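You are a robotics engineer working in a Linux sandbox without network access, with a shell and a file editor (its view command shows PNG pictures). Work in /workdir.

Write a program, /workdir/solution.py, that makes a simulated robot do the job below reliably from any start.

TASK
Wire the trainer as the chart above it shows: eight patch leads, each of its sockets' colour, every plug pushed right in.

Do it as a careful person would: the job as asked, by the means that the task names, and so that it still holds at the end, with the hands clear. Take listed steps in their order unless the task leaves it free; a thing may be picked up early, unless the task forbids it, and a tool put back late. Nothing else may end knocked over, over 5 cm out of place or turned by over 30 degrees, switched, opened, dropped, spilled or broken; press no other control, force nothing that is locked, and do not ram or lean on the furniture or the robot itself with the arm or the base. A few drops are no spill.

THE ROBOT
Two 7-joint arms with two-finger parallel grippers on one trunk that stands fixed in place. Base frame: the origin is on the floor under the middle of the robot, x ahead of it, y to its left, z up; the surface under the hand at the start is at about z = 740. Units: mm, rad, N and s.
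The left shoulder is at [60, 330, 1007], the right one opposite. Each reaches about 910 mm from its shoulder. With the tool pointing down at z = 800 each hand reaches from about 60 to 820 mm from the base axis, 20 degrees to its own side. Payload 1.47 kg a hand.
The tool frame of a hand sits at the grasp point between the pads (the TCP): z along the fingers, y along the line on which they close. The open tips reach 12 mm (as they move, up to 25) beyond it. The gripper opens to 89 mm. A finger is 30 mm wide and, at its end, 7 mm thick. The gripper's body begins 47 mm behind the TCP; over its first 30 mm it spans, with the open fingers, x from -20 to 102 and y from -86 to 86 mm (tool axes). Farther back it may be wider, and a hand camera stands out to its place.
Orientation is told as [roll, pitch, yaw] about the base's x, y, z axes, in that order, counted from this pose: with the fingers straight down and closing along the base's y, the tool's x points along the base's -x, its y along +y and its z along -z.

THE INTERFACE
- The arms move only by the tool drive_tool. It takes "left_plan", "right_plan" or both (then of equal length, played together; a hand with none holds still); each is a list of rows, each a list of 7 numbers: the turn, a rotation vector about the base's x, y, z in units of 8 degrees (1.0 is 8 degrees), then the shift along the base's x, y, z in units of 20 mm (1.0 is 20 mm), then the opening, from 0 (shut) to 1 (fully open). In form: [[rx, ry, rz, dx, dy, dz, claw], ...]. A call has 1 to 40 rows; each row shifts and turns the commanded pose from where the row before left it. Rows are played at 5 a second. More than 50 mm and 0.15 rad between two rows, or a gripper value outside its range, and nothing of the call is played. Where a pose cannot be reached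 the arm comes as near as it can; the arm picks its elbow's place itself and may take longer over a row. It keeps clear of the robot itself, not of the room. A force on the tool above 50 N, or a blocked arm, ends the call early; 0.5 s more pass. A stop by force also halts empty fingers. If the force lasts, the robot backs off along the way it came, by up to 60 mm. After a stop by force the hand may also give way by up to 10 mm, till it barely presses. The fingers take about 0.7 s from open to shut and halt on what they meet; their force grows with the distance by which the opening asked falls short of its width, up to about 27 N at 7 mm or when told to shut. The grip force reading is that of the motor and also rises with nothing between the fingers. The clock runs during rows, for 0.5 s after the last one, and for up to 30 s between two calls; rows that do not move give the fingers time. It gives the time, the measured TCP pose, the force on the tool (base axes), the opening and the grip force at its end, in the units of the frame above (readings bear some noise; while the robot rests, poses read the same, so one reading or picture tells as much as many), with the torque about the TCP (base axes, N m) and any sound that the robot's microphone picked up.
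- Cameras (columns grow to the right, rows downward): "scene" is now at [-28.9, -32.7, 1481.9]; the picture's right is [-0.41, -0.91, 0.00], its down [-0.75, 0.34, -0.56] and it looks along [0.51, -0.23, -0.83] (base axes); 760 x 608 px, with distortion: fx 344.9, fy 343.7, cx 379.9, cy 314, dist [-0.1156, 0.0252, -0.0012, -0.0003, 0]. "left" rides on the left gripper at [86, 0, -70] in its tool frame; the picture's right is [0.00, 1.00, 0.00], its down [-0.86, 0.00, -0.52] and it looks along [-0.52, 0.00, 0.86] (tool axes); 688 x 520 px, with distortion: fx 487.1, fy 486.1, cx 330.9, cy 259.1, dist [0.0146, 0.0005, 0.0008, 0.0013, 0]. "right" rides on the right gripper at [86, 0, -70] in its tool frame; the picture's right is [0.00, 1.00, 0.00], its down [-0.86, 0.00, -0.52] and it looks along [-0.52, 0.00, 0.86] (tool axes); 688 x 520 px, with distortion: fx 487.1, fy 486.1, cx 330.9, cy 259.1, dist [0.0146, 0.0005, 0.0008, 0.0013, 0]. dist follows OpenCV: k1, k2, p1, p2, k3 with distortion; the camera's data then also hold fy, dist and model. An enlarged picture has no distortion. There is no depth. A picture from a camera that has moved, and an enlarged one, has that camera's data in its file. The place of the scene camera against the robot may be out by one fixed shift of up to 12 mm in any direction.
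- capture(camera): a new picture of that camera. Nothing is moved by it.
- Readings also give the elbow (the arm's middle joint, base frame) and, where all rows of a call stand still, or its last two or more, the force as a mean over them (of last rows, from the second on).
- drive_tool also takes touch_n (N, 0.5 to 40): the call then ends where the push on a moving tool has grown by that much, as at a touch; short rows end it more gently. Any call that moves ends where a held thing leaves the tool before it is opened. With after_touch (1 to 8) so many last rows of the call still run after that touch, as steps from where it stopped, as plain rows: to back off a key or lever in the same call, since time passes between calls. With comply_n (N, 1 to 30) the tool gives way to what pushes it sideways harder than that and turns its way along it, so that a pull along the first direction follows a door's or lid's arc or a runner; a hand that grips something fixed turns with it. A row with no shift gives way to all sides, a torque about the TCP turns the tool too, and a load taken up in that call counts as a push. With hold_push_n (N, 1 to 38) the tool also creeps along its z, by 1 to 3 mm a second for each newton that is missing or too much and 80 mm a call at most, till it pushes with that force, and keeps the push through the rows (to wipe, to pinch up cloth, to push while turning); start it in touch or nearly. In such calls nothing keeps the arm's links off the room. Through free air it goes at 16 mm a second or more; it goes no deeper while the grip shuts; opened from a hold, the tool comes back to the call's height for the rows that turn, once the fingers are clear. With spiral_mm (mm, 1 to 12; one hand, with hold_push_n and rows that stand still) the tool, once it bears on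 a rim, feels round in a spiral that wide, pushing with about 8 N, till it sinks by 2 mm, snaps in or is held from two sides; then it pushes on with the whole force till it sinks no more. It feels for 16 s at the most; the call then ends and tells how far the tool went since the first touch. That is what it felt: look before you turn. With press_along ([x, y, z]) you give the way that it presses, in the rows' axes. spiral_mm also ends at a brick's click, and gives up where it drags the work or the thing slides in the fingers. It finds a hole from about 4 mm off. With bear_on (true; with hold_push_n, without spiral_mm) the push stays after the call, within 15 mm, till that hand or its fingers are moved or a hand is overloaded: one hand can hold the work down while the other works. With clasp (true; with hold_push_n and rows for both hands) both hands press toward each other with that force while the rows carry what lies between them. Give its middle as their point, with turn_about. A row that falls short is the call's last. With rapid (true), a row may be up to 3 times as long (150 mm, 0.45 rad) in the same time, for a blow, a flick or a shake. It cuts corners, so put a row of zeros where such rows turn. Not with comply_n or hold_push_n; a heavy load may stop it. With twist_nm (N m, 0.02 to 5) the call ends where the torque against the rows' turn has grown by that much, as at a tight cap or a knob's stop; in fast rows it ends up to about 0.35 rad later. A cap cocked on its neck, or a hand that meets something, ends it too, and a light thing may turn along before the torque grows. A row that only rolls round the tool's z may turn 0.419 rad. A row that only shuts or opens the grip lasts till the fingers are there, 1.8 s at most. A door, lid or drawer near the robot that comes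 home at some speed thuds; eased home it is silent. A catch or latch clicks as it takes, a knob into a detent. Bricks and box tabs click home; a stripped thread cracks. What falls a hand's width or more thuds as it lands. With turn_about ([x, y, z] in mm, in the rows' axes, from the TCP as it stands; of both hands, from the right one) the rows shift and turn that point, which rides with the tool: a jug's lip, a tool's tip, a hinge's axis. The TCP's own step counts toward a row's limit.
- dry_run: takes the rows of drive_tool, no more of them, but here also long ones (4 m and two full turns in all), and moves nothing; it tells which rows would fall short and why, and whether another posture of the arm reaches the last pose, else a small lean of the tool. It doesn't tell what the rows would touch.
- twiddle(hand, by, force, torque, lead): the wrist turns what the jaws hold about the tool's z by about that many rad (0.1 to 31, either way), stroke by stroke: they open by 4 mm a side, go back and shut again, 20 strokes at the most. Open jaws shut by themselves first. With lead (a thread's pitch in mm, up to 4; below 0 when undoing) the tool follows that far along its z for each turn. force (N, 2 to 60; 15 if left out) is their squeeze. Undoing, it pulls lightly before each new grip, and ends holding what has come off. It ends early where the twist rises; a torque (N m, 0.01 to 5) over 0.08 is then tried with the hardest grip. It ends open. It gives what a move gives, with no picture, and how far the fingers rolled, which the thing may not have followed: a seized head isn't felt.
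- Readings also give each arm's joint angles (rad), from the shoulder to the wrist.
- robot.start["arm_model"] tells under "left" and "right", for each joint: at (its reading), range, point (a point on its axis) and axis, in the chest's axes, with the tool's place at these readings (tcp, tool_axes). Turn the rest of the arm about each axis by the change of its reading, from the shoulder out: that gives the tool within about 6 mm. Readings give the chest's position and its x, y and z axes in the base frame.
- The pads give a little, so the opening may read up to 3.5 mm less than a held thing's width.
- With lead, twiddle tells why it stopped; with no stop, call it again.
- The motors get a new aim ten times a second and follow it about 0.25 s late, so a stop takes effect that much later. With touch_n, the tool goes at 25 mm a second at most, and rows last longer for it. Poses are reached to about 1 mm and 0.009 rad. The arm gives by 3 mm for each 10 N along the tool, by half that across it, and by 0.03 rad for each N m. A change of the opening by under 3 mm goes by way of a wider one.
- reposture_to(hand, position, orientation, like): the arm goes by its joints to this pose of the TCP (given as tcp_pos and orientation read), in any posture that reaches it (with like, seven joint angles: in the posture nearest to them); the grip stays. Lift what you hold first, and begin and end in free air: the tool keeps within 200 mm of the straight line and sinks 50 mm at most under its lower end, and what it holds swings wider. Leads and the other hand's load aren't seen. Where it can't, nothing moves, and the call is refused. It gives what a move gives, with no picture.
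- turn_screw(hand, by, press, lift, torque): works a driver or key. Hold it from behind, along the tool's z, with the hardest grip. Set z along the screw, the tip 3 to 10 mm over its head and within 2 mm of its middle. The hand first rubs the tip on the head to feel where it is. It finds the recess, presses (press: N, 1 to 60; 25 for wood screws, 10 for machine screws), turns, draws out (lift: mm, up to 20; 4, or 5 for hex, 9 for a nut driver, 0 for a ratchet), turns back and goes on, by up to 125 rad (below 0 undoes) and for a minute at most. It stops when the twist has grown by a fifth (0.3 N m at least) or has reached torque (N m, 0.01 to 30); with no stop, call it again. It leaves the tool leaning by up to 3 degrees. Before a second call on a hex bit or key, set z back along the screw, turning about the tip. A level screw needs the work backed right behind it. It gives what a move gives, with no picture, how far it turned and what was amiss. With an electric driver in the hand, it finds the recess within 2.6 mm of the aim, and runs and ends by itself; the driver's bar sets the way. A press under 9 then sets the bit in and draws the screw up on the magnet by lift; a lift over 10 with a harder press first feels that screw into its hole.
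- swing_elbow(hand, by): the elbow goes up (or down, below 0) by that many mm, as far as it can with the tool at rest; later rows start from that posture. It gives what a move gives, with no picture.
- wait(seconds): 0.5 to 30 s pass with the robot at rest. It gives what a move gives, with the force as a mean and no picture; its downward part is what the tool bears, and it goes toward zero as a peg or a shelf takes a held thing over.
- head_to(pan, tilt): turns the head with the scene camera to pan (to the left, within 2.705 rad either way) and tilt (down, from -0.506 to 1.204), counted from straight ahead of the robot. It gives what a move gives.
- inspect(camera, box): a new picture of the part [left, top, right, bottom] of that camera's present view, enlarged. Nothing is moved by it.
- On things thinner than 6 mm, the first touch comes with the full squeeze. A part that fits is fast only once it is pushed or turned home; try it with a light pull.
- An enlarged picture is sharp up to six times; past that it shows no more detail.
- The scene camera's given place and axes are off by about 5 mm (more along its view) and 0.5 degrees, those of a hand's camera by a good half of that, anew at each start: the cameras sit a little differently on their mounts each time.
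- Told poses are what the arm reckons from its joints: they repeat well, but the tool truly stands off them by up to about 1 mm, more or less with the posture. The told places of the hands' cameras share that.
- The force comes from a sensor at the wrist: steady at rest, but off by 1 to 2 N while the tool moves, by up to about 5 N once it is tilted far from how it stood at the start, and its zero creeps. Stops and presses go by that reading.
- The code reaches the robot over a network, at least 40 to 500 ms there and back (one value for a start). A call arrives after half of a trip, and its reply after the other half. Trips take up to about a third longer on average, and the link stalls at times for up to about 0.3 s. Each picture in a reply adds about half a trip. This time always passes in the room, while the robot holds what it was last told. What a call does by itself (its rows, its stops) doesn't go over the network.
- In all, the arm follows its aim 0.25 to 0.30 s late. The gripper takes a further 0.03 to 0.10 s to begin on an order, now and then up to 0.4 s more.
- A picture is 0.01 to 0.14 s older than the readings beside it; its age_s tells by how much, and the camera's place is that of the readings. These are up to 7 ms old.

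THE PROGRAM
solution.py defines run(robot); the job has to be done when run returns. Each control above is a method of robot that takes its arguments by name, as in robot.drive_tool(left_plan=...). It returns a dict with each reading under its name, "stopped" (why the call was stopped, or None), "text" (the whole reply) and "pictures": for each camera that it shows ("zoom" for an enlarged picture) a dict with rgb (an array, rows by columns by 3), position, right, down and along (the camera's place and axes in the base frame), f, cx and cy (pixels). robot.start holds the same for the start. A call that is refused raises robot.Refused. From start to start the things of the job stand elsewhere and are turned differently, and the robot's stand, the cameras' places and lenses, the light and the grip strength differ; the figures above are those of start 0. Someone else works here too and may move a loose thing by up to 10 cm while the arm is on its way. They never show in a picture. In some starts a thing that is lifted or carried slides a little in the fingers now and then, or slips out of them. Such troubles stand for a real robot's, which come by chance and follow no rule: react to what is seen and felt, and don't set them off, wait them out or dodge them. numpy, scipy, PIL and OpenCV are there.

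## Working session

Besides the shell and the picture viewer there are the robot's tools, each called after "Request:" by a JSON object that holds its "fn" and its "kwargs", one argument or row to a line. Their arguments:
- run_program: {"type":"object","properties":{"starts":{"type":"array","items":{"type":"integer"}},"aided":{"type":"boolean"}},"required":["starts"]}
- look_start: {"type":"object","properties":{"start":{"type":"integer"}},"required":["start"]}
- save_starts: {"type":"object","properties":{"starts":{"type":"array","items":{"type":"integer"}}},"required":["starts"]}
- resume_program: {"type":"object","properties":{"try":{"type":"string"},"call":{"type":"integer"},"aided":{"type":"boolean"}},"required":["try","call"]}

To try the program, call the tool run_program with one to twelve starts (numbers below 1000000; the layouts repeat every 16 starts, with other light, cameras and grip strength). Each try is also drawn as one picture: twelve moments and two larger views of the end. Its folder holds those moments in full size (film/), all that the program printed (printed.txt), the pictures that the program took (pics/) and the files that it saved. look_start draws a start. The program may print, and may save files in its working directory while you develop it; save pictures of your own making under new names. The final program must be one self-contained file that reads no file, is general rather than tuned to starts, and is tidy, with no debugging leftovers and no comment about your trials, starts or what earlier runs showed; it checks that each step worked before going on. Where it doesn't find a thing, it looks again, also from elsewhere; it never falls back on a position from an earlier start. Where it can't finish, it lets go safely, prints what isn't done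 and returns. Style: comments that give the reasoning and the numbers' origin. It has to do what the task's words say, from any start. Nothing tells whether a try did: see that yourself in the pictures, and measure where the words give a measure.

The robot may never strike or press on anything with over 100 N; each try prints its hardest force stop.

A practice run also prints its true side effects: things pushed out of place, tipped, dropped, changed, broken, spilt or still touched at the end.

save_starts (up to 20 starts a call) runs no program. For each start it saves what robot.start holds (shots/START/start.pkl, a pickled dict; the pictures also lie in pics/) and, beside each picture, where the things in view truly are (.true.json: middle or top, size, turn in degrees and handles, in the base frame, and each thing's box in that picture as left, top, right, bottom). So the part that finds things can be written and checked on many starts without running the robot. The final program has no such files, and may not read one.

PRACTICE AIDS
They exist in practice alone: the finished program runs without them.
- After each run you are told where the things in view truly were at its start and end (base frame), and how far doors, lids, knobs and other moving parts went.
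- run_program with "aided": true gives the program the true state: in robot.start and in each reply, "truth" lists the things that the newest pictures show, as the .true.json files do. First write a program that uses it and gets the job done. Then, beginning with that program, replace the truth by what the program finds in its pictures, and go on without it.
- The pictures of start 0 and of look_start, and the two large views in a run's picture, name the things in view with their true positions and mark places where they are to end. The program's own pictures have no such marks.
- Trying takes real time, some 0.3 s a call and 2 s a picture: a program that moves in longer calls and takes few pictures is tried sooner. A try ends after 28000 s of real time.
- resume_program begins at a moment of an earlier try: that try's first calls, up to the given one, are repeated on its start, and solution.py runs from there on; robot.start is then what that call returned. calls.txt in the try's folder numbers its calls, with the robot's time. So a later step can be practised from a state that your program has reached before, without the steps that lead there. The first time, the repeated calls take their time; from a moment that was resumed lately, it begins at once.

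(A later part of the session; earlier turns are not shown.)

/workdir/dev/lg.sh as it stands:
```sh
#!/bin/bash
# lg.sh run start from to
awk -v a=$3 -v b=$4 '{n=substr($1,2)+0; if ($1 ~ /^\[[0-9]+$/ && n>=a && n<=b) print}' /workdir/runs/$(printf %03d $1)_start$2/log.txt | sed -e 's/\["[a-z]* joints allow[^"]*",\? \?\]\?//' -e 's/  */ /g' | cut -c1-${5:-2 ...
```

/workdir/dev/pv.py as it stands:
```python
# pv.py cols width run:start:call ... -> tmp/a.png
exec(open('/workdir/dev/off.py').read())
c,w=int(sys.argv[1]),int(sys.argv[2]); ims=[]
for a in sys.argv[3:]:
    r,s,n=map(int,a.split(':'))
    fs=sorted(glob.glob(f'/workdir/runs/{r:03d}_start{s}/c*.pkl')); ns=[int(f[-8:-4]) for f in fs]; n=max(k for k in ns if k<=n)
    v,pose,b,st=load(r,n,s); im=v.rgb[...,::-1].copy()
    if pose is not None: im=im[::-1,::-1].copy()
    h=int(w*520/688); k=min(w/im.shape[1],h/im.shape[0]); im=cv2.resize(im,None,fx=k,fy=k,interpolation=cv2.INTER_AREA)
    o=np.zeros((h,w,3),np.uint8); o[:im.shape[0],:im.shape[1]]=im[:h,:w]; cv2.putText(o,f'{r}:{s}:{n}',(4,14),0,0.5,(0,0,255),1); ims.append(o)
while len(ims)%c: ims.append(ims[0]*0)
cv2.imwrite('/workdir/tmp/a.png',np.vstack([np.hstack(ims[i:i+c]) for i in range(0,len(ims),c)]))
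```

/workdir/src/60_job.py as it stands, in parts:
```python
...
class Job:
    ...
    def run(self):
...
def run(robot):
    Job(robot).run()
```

View /workdir/tmp/a.png

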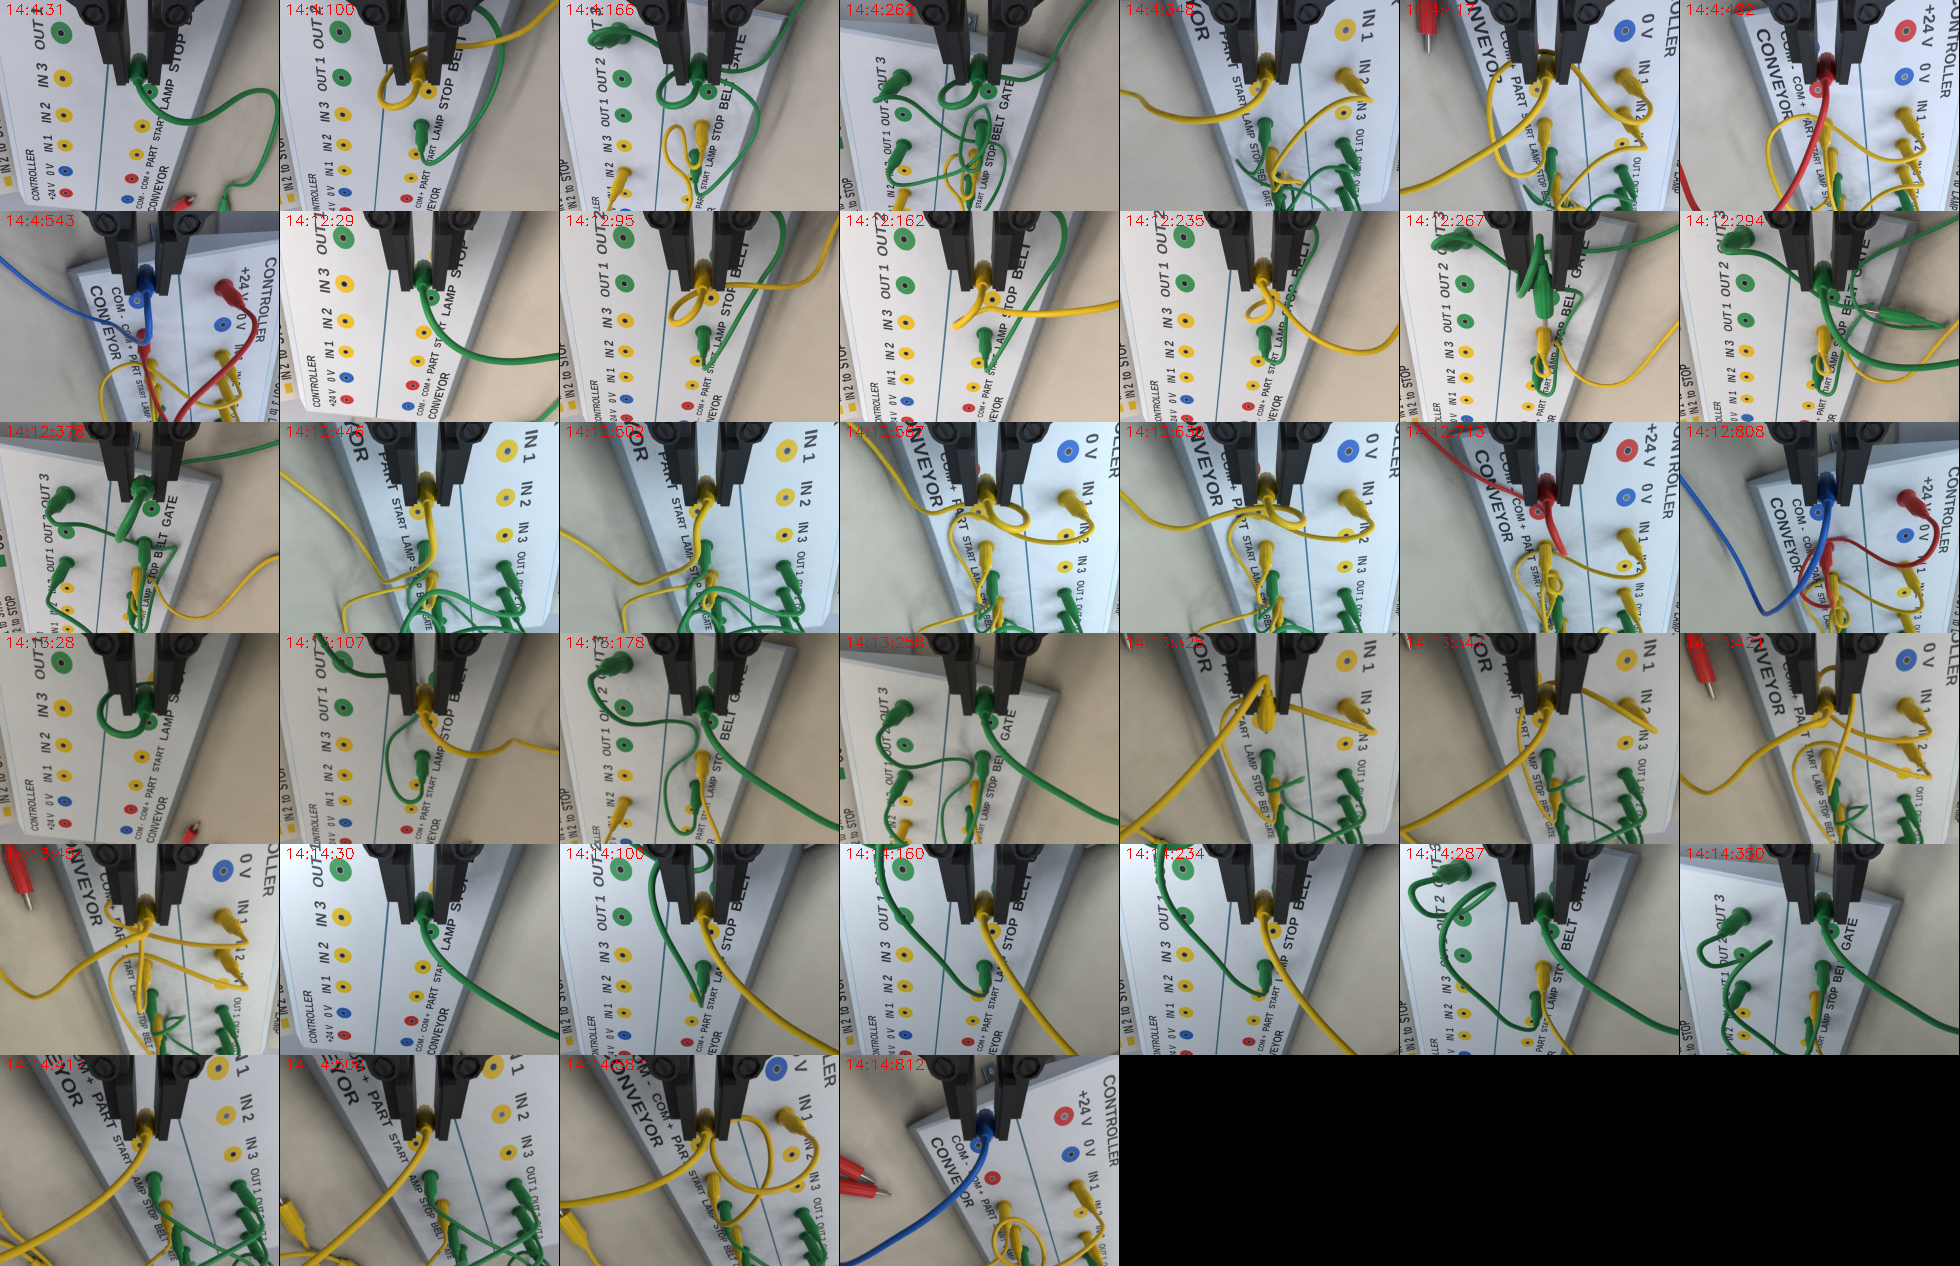

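```bash
cd /workdir && dev/lg.sh 14 4 92 100 200; echo;  dev/lg.sh 14 12 88 95; echo; dev/lg.sh 14 14 92 100; echo; dev/lg.sh 14 13 170 178; echo; dev/lg.sh 14 13 319 326
```

```text
[92 156s 306r] drive_tool right 1.7s 1.4r [ 506.1 -195.2 769.6] F [-0.1 0. 0.7] w 26.0 q [-1.08 0.93 1.16 2.25 -0.57 0.61 1.88] stopped in row 5 (right hand): TOUCH 
[92 157s 306r] touch True [0.03 0.1 0.32]
[93 157s 307r] drive_tool right 1.0s 1.2r [ 506. -195.2 769.7] F [-0.3 0.5 0.2] w 12.0 q [-1.08 0.93 1.16 2.25 -0.57 0.61 1.88] 
[94 158s 317r] drive_tool right 4.9s 9.6r [ 536.1 -121.5 1086.4] F [-0.3 -0.2 -0.3] w 12.0 q [-1.09 0.68 1.7 1.74 -0.22 1.25 2.06] 
[95 163s 326r] drive_tool right 4.3s 9.1r [ 335. -215.1 1086.1] F [-0.3 0. -0.4] w 12.0 q [-1.51 1.05 2.2 2.11 -0.27 1.71 1.71] 
[96 168s 338r] drive_tool right 4.8s 12.0r [335.1 18.9 919.1] F [-0.1 -0.1 -0.7] w 12.0 q [-0.8 0.78 1.63 2.24 -0.32 0.95 1.81] 
[96 172s 338r] swivel 0.6 0.1 [-0.8 0.78 1.63 2.24 -0.32 0.95 1.81] [-0.99 0.93 1.29 2.61 -0.73 -0.26 -1.49]
[96 172s 340r] refused it found no way there; nothing moved
[97 172s 347r] reposture_to right 2.9s 8.6r [415.3 15.9 885.2] F [-0.3 -0.2 -0.3] w 12.0 q [-0.9 0.85 1.46 2.43 -0.52 0.34 0.15] 
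[98 175s 355r] reposture_to right 2.6s 8.1r [448.4 -15.7 905.8] F [ 0. -0.3 0.2] w 12.0 q [-0.99 0.93 1.28 2.6 -0.77 -0.26 -1.46] 
[99 178s 359r] drive_tool right 1.5s 4.5r [488.7 -15.2 864.8] F [-0.4 -0.2 0.3] w 12.0 q [-0.87 1.07 1.14 2.45 -0.81 -0.22 -1.54] 
[100 179s 361r] gripped front -1.9 (42) rear -0.2 (0.161)
[100 179s 361r] rings [3, 4, 5, 6, 10, 11, 13] bench [-0.81 1.53 1.45] hole [-0.03 -0.04 -0.03]

[88 160s 312r] drive_tool right 1.2s 2.3r [ 542.9 -190.6 768.8] F [-0.1 -0.1 -0.2] w 12.0 q [-0.68 0.63 0.81 2.16 0.17 0.54 1.41] 
[89 161s 322r] drive_tool right 4.8s 10.6r [ 579.5 -120.3 1085.6] F [ 0. -0.2 -0.4] w 12.0 q [-0.67 0.3 1. 1.58 0.26 1.26 1.76] 
[90 166s 330r] drive_tool right 4.1s 8.2r [ 454.3 -285. 1085.7] F [-0.1 -0.1 -0.2] w 12.0 q [-0.92 0.06 0.85 1.67 0.3 1.83 0.74] 
[91 170s 342r] drive_tool right 4.8s 11.9r [453.1 -71.1 918.3] F [-0.4 -0.2 -0.1] w 12.0 q [-0.56 0.35 1.02 1.98 0.21 1.15 1.15] 
[91 175s 342r] swivel 0.8 0.0 [-0.56 0.35 1.02 1.98 0.21 1.15 1.15] [-1.21 1.05 1.44 2.4 0.12 0.18 -2.4 ]
[92 175s 349r] reposture_to right 2.8s 6.8r [496.1 -82.8 859.7] F [-0.4 -0.2 0. ] w 12.0 q [-0.88 0.7 1.23 2.19 0.18 0.67 -0.64] 
[93 178s 357r] reposture_to right 2.8s 7.6r [ 547.6 -115.8 906.5] F [-0.2 -0.3 -0.3] w 12.0 q [-1.22 1.07 1.44 2.4 0.06 0.18 -2.35] 
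[94 181s 361r] drive_tool right 1.5s 4.7r [ 587.2 -116.2 864.5] F [-0.3 -0.2 -0.1] w 12.0 q [-1.07 1.16 1.3 2.24 0.02 0.2 -2.4 ] 
[95 182s 363r] gripped front -0.8 (95) rear -1.4 (0.167)
[95 182s 363r] rings [3, 4, 5, 6, 10, 11] bench [ 0.99 -0.05 -0.71] hole [0. 0. 0.]

[92 173s 318r] drive_tool right 1.5s 1.3r [ 333. -290.7 769.2] F [-0.9 -0.2 0.6] w 25.8 q [ 0.3 0.54 -0.79 2.5 -2.02 -0.96 -3.06] stopped in row 5 (right hand): TOUCH 
[92 174s 318r] touch True [-0.18 0.17 0.68]
[93 174s 319r] drive_tool right 1.2s 1.3r [ 333. -290.8 769.3] F [-0.3 -0.1 -0.1] w 12.2 q [ 0.3 0.54 -0.79 2.5 -2.02 -0.96 -3.06] 
[94 175s 332r] drive_tool right 4.9s 12.7r [ 330.8 -220.7 1085.3] F [-0.3 0.2 -0.8] w 12.2 q [ 0.74 -0.24 -0.67 2. -2.76 -1.32 -1.59] 
[95 180s 339r] drive_tool right 3.5s 7.6r [ 305.2 -385.4 1085.6] F [ 0. 0. -1.] w 12.2 q [ 0.17 -0.52 -0.59 2.15 -2.93 -1.23 -1.22] 
[96 184s 353r] drive_tool right 4.9s 13.6r [ 304.6 -171.4 917.8] F [ 0. 0.4 -0.4] w 12.2 q [ 0.2 -0.48 0.03 2.68 -2.59 -0.56 -0.97] 
[96 189s 353r] swivel 1.2 0.4 [ 0.2 -0.48 0.03 2.68 -2.59 -0.56 -0.97] [-1.3 0.38 0.77 2.66 -2.06 -0.92 -0.57]
[97 189s 359r] reposture_to right 1.7s 6.5r [ 290.4 -203.7 850.5] F [-0.4 0.2 -1.1] w 12.2 q [-0.49 -0.04 0.34 2.66 -2.33 -0.74 -0.76] 
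[98 190s 364r] reposture_to right 1.7s 4.8r [ 347.2 -215.9 905.6] F [-0.6 -0.5 -0.5] w 12.2 q [-1.26 0.37 0.73 2.67 -2.04 -0.94 -0.59] 
[99 192s 369r] drive_tool right 1.6s 4.6r [ 386.7 -215.8 864.3] F [-0.6 0. -0.8] w 12.2 q [-1.13 0.61 0.66 2.52 -2.05 -0.8 -0.61] 
[100 194s 370r] gripped front -1.4 (88) rear -0.0 (0.218)
[100 194s 371r] rings [3, 4, 5, 6, 10, 13] bench [0.36 0.45 1.56] hole [ 0.03 -0.07 0.03]

[170 323s 663r] drive_tool right 1.5s 1.4r [471. 67.2 770.2] F [-0.6 -0.2 0.2] w 26.1 q [0.49 0.6 0.15 1.89 0.71 0.7 1.19] stopped in row 4 (right hand): TOUCH 
[170 325s 663r] touch True [ 1.08 -0.69 2.22]
[171 325s 666r] drive_tool right 2.1s 2.5r [470.7 67.4 770.4] F [ 0.9 -0.4 1.8] w 11.9 q [0.49 0.59 0.15 1.89 0.71 0.69 1.19] 
[172 327s 677r] drive_tool right 4.9s 11.3r [ 476.4 141. 1084.4] F [-0.4 0.3 -1.5] w 11.9 q [0.58 0.42 0.12 1.27 0.47 1.35 1.74] 
[173 332s 687r] drive_tool right 4.2s 9.3r [ 379.8 -47.9 1084.9] F [-1.1 0.7 -0.6] w 11.9 q [ 0.46 -0.41 0.04 2.22 0.53 1.11 1.88] 
[174 336s 697r] drive_tool right 4.9s 10.3r [379.3 186.9 917.7] F [-1. 0.8 -0.1] w 11.9 q [0.64 0.29 0.34 2.01 0.45 0.47 2.15] 
[174 341s 697r] swivel 0.4 0.1 [0.64 0.29 0.34 2.01 0.45 0.47 2.15] [-0.27 0.76 1.2 1.95 2.67 0.04 1.89]
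[174 341s 698r] refused it found no way there; nothing moved
[175 341s 703r] reposture_to right 2.2s 5.7r [436.3 183. 886.3] F [-1.9 0.9 -0.5] w 11.9 q [0.2 0.52 0.75 1.98 1.56 0.27 2.03] 
[176 343s 709r] reposture_to right 2.8s 6.2r [447. 142.3 905.4] F [-2.5 1.3 -0.6] w 11.9 q [-0.27 0.74 1.2 1.96 2.63 0.06 1.94] 
[177 346s 712r] drive_tool right 1.4s 3.2r [486.8 142.4 863.6] F [-2.7 1.5 -0.1] w 11.9 q [-0.21 0.92 1.13 1.83 2.51 0.03 1.91] 
[178 347s 713r] gripped front -2.5 (72) rear -1.1 (0.110)
[178 347s 714r] rings [4, 5, 6, 14] bench [1.73 1.05 3. ] hole [-0. -0.01 -0. ]

[319 592s 1161r] drive_tool left 1.3s 1.5r [516.3 538.9 769.3] F [ 1.3 -1.3 1.4] w 11.9 q [ 0.27 1.09 -1.19 1.75 1.28 1.66 0.3 ] 
[320 593s 1170r] drive_tool left 4.8s 9.5r [ 556.4 472.3 1085. ] F [ 1.1 -1.5 0.7] w 11.9 q [ 0.38 0.7 -1.45 1.32 1.07 2.07 0.81] 
[321 598s 1184r] drive_tool left 6.5s 13.5r [ 353.8 46. 1085.3] F [ 0.4 -0.7 0.2] w 11.9 q [ 1.76 1.06 -2.12 1.83 1.22 2.34 0.63] 
[322 605s 1193r] drive_tool left 4.3s 9.1r [353.7 260.9 918. ] F [ 0.8 -0.6 0.3] w 11.9 q [ 1.52 1.08 -1.92 2.31 0.95 2. -0.06] 
[322 609s 1193r] swivel 1.8 0.4 [ 1.52 1.08 -1.92 2.31 0.95 2. -0.06] [ 0.58 0.67 -1.43 2.26 1.31 1.97 2.67]
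[323 609s 1202r] reposture_to left 3.9s 9.0r [446.6 392.3 905.5] F [ 2.3 -2.3 0.9] w 11.9 q [ 0.57 0.62 -1.4 2.26 1.28 1.93 2.68] 
[324 613s 1207r] drive_tool left 1.5s 4.5r [486.9 392.9 863.4] F [ 2.1 -2. 1.5] w 11.9 q [ 0.42 0.74 -1.2 2.15 1.41 1.91 2.67] 
[325 614s 1208r] gripped front -5.2 (24) rear 5.2 (0.043)
[325 614s 1208r] rings [2, 4] bench [ 1.24 -0.12 2.27] hole [0. 0. 0.]
[326 614s 1211r] drive_tool left 1.2s 3.0r [479.1 394.6 857.2] F [ 2.3 -2.5 1.2] w 11.9 q [ 0.41 0.75 -1.19 2.17 1.4 1.91 2.64] 
```

```bash
cd /workdir && for s in 4 12 13 14; do grep -h gripped runs/014_start$s/log.txt | sed -E 's/^\[([0-9]+) .*front (\S+) \((\S+)\) rear (\S+) \((\S+)\)/\1:\2,\3,\4,\5/' | tr '\n' ' '; echo; done; dev/lg.sh 14 13 497 510 260; dev/lg.sh 14 14 596 600 260; awk '{d=sqrt($3*$3+$4*$4+$5*$5); if (d>3.5 && $8==0) print FILENAME,$0}' runs/014_start*/err.txt | head -30
```

```text
31:-1.3,98,0.5,0.156 64:-1.5,97,-0.2,0.111 100:-1.9,42,-0.2,0.161 136:-2.4,78,-1.8,0.064 166:-1.1,90,-0.3,0.151 191:-3.9,105,-2.6,0.091 231:-1.6,107,-1.1,0.083 262:-1.6,74,-0.3,0.144 312:-1.8,110,-0.9,0.090 348:-1.4,99,-0.6,0.164 386:-1.3,92,-0.2,0.121 417:-2.4,48,-0.0,0.196 447:-1.4,76,-0.1,0.119 482:-1.3,139,-0.3,0.163 512:-1.3,113,-0.0,0.108 543:-1.9,110,-1.0,0.144 576:-1.7,108,-0.6,0.098 
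29:-1.3,119,0.1,0.170 58:-2.3,92,-1.5,0.096 95:-0.8,95,-1.4,0.167 162:-1.7,84,0.6,0.181 235:0.4,83,2.7,0.172 269:-1.1,22,5.2,0.026 294:-2.1,96,-1.3,0.174 333:-1.6,114,-0.3,0.121 378:-4.2,125,3.9,0.176 409:-1.7,93,-1.4,0.117 446:-0.2,104,-0.8,0.212 502:-2.8,90,0.1,0.211 540:-1.8,113,-0.8,0.116 567:-1.5,103,-0.2,0.198 630:-0.5,100,1.4,0.181 682:-1.2,85,-0.3,0.142 713:-1.2,121,-0.2,0.184 744:-1.4,126,-0.2,0.119 808:-0.3,54,-0.5,0.192 838:-0.9,127,-0.1,0.114 
28:-1.6,36,-1.5,0.080 78:-2.4,80,-0.4,0.086 107:-0.8,30,-1.6,0.113 142:-1.7,64,-0.2,0.085 178:-2.5,72,-1.1,0.110 206:-2.1,69,-1.0,0.062 258:-2.7,73,-1.5,0.103 286:-2.0,63,-0.9,0.065 325:-5.2,24,5.2,0.043 347:-0.0,63,-0.0,0.132 372:-1.9,71,-0.0,0.089 421:-3.4,65,0.2,0.122 454:-1.3,70,-0.0,0.132 
30:-1.3,100,-0.1,0.177 62:-1.9,106,-0.8,0.089 100:-1.4,88,-0.0,0.218 160:-0.4,79,1.6,0.231 234:-0.0,78,1.8,0.207 287:-1.9,82,0.1,0.183 319:-1.7,85,-0.6,0.078 350:-1.5,72,-0.2,0.179 378:-2.3,77,-1.0,0.076 417:-1.6,64,-0.1,0.135 506:0.8,61,3.2,0.145 545:-3.2,75,-1.2,0.079 582:-1.6,65,0.8,0.191 614:-1.1,52,0.5,0.092 812:-1.9,108,-0.6,0.141 842:-1.8,92,-0.4,0.088 
[497 916s 1847r] drive_tool left 2.4s 2.7r [441.6 482. 987.4] F [0.2 0.4 0.3] w 20.0 q [ 1.66 -1.09 -1.3 1.77 -0.89 2.05 -2.7 ] 
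[498 919s 1850r] reposture_to left 3.8s 3.3r [ 342.5 390.7 1074.5] F [ 1.6 -1. 0.8] w 20.0 q [ 0.85 -0.19 -1.19 1.87 0.18 2.03 -0.01] 
[499 923s 1854r] reposture_to left 3.9s 3.6r [470.4 476.1 923.3] F [ 2.5 -2.6 1.3] w 20.0 q [ 0.17 0.65 -1.17 1.97 1.22 2. 2.72] 
[500 927s 1856r] drive_tool left 1.7s 1.5r [492.8 441.1 851.8] F [ 2.6 -2. 1.3] w 20.0 q [ 0.19 0.77 -1.05 2.01 1.35 1.91 2.65] 
[501 928s 1861r] drive_tool left 3.0s 5.2r [506. 393.7 827. ] F [ 2.6 -2. 1.2] w 20.0 q [ 0.28 0.76 -1. 2.09 1.43 1.81 2.66] 
[502 931s 1866r] drive_tool left 1.3s 5.0r [505.1 395. 826.8] F [ 1.4 -0.4 1.4] w 12.8 q [ 0.28 0.76 -1. 2.09 1.43 1.81 2.66] 
[503 933s 1874r] drive_tool left 2.0s 7.8r [486.3 394.4 846.1] F [ 2.8 -2.3 0.7] w 12.8 q [ 0.34 0.69 -1.08 2.15 1.38 1.82 2.65] 'heard: pop']
[504 935s 1880r] drive_tool left 1.9s 6.6r [451.4 424.7 900.1] F [ 15. -16.2 -12.9] w 12.8 q [ 0.36 0.57 -1.23 2.18 1.22 1.88 2.68] 
[504 936s 1880r] SETBACK the left hand fell short of its pose
[505 936s 1885r] drive_tool left 1.5s 4.5r [418.3 427.9 925.6] F [ 2.3 -1.8 1.7] w 0.0 q [ 0.47 0.44 -1.38 2.26 1.11 1.85 2.69] stopped in row 5 (left hand): the held thing left the tool; the commanded pose is now the measured one 
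[596 1103s 2135r] drive_tool left 1.3s 2.2r [411.4 -7.6 825.4] F [0.1 0.2 0.3] w 12.2 q [-0.74 1.05 1.14 2.22 -2.61 -0.07 0.26] 'stops so far: 1, the hardest at 69 N']
[597 1104s 2141r] drive_tool left 2.7s 6.3r [412.1 -8.3 824.3] F [ 0.2 -0.5 0.5] w 12.2 q [-0.73 1.07 1.11 2.19 -2.61 -0.12 0.23] stopped in row 9 (left hand): TOUCH 'stops so far: 1, the hardest at 69 N']
[597 1107s 2141r] push False [20.4 -5.76 0.6 ] F [-0.21 -0.3 -0.64]
[598 1107s 2143r] drive_tool left 1.3s 2.3r [412. -8.3 824.3] F [-0.2 0.3 0.3] w 16.7 q [-0.73 1.07 1.11 2.19 -2.61 -0.12 0.23] 'stops so far: 1, the hardest at 69 N']
[598 1108s 2145r] truth 10 [([418.0, -27.0, 807.0], [785.0, 830.0], 46)]
[599 1108s 2148r] drive_tool left 1.8s 4.4r [401.6 34.7 856.5] F [-0.1 0.3 0.3] w 16.7 q [-0.9 0.94 1.18 2.29 -2.58 -0.22 0.23] 'stops so far: 1, the hardest at 69 N']
[599 1110s 2148r] SETBACK the left hand fell short of its pose
[600 1110s 2150r] drive_tool left 2.3s 2.4r [392.8 81.7 948.9] F [0.1 0.4 0.2] w 17.1 q [-1.14 0.71 1.36 2.27 -2.54 -0.56 0.34] 'stops so far: 1, the hardest at 69 N']
runs/014_start12/err.txt 61 drive_tool -3.59 -1.4 3.56 0.53 13.4 0
runs/014_start12/err.txt 62 drive_tool -3.59 -1.2 3.36 0.67 0.6 0
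runs/014_start12/err.txt 98 drive_tool -5.31 1.24 4.97 1.01 18.5 0
runs/014_start12/err.txt 99 drive_tool -4.81 1.44 4.77 1.1 0.5 0
runs/014_start12/err.txt 165 drive_tool -6.18 1.24 5.6 1.08 21.7 0
runs/014_start12/err.txt 166 drive_tool -6.18 0.94 5.6 1.23 0.3 0
runs/014_start12/err.txt 297 drive_tool -5.35 1.65 4.52 1.01 20.4 0
runs/014_start12/err.txt 298 drive_tool -5.45 1.45 4.62 1.18 0.7 0
runs/014_start12/err.txt 381 drive_tool -3.32 0.82 2.29 0.51 13.0 0
runs/014_start12/err.txt 382 drive_tool -4.02 0.62 2.89 0.64 2.0 0
runs/014_start12/err.txt 412 drive_tool -4.02 0.6 4.5 0.84 17.1 0
runs/014_start12/err.txt 413 drive_tool -4.02 0.5 4.5 0.97 0.8 0
runs/014_start12/err.txt 449 drive_tool -6.17 -0.64 5.66 1.09 21.0 0
runs/014_start12/err.txt 450 drive_tool -6.17 -0.14 5.56 1.21 1.3 0
runs/014_start12/err.txt 507 drive_tool -5.57 -0.66 5.52 1.09 19.0 0
runs/014_start12/err.txt 508 drive_tool -5.67 -0.36 5.42 1.05 1.5 0
runs/014_start12/err.txt 543 drive_tool -3.67 -0.68 4.26 0.82 16.4 0
runs/014_start12/err.txt 544 drive_tool -3.17 -0.58 3.46 0.9 1.3 0
runs/014_start13/err.txt 31 drive_tool -6.69 2.13 6.29 1.05 16.3 0
runs/014_start13/err.txt 32 drive_tool -6.79 1.33 6.09 1.36 2.6 0
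runs/014_start13/err.txt 35 drive_tool -9.91 3.02 8.9 1.61 22.3 0
runs/014_start13/err.txt 36 drive_tool -9.81 1.52 9.1 1.74 3.2 0
runs/014_start13/err.txt 39 drive_tool -9.04 1.42 8.33 1.41 23.9 0
runs/014_start13/err.txt 40 drive_tool -8.44 1.82 9.63 1.45 4.7 0
runs/014_start13/err.txt 43 drive_tool -10.45 0.81 10.05 1.64 30.7 0
runs/014_start13/err.txt 44 drive_tool -11.15 0.41 10.85 1.81 4.7 0
runs/014_start13/err.txt 81 drive_tool -2.98 0.64 3.51 0.71 12.0 0
runs/014_start13/err.txt 82 drive_tool -2.88 0.34 3.31 0.94 0.8 0
runs/014_start13/err.txt 110 drive_tool -8.34 2.83 7.66 1.34 20.7 0
runs/014_start13/err.txt 111 drive_tool -8.34 1.73 7.86 1.55 3.1 0
```

```bash
cd /workdir && python - <<'EOF'
import re,subprocess
args=[]
for s in (4,12,13,14):
    pend=None
    for l in open(f'runs/014_start{s}/log.txt'):
        l=re.sub(r'\s+',' ',l)
        if '] free plug [' in l: pend=l
        if '] lay ' in l: pend=None
        if pend and '] rings' in l:
            n=int(l[1:].split()[0]); args.append(f'14:{s}:{n}'); pend=None
subprocess.run(['python','dev/pv.py','7','280']+args)
EOF
```

```text
(no output)
```

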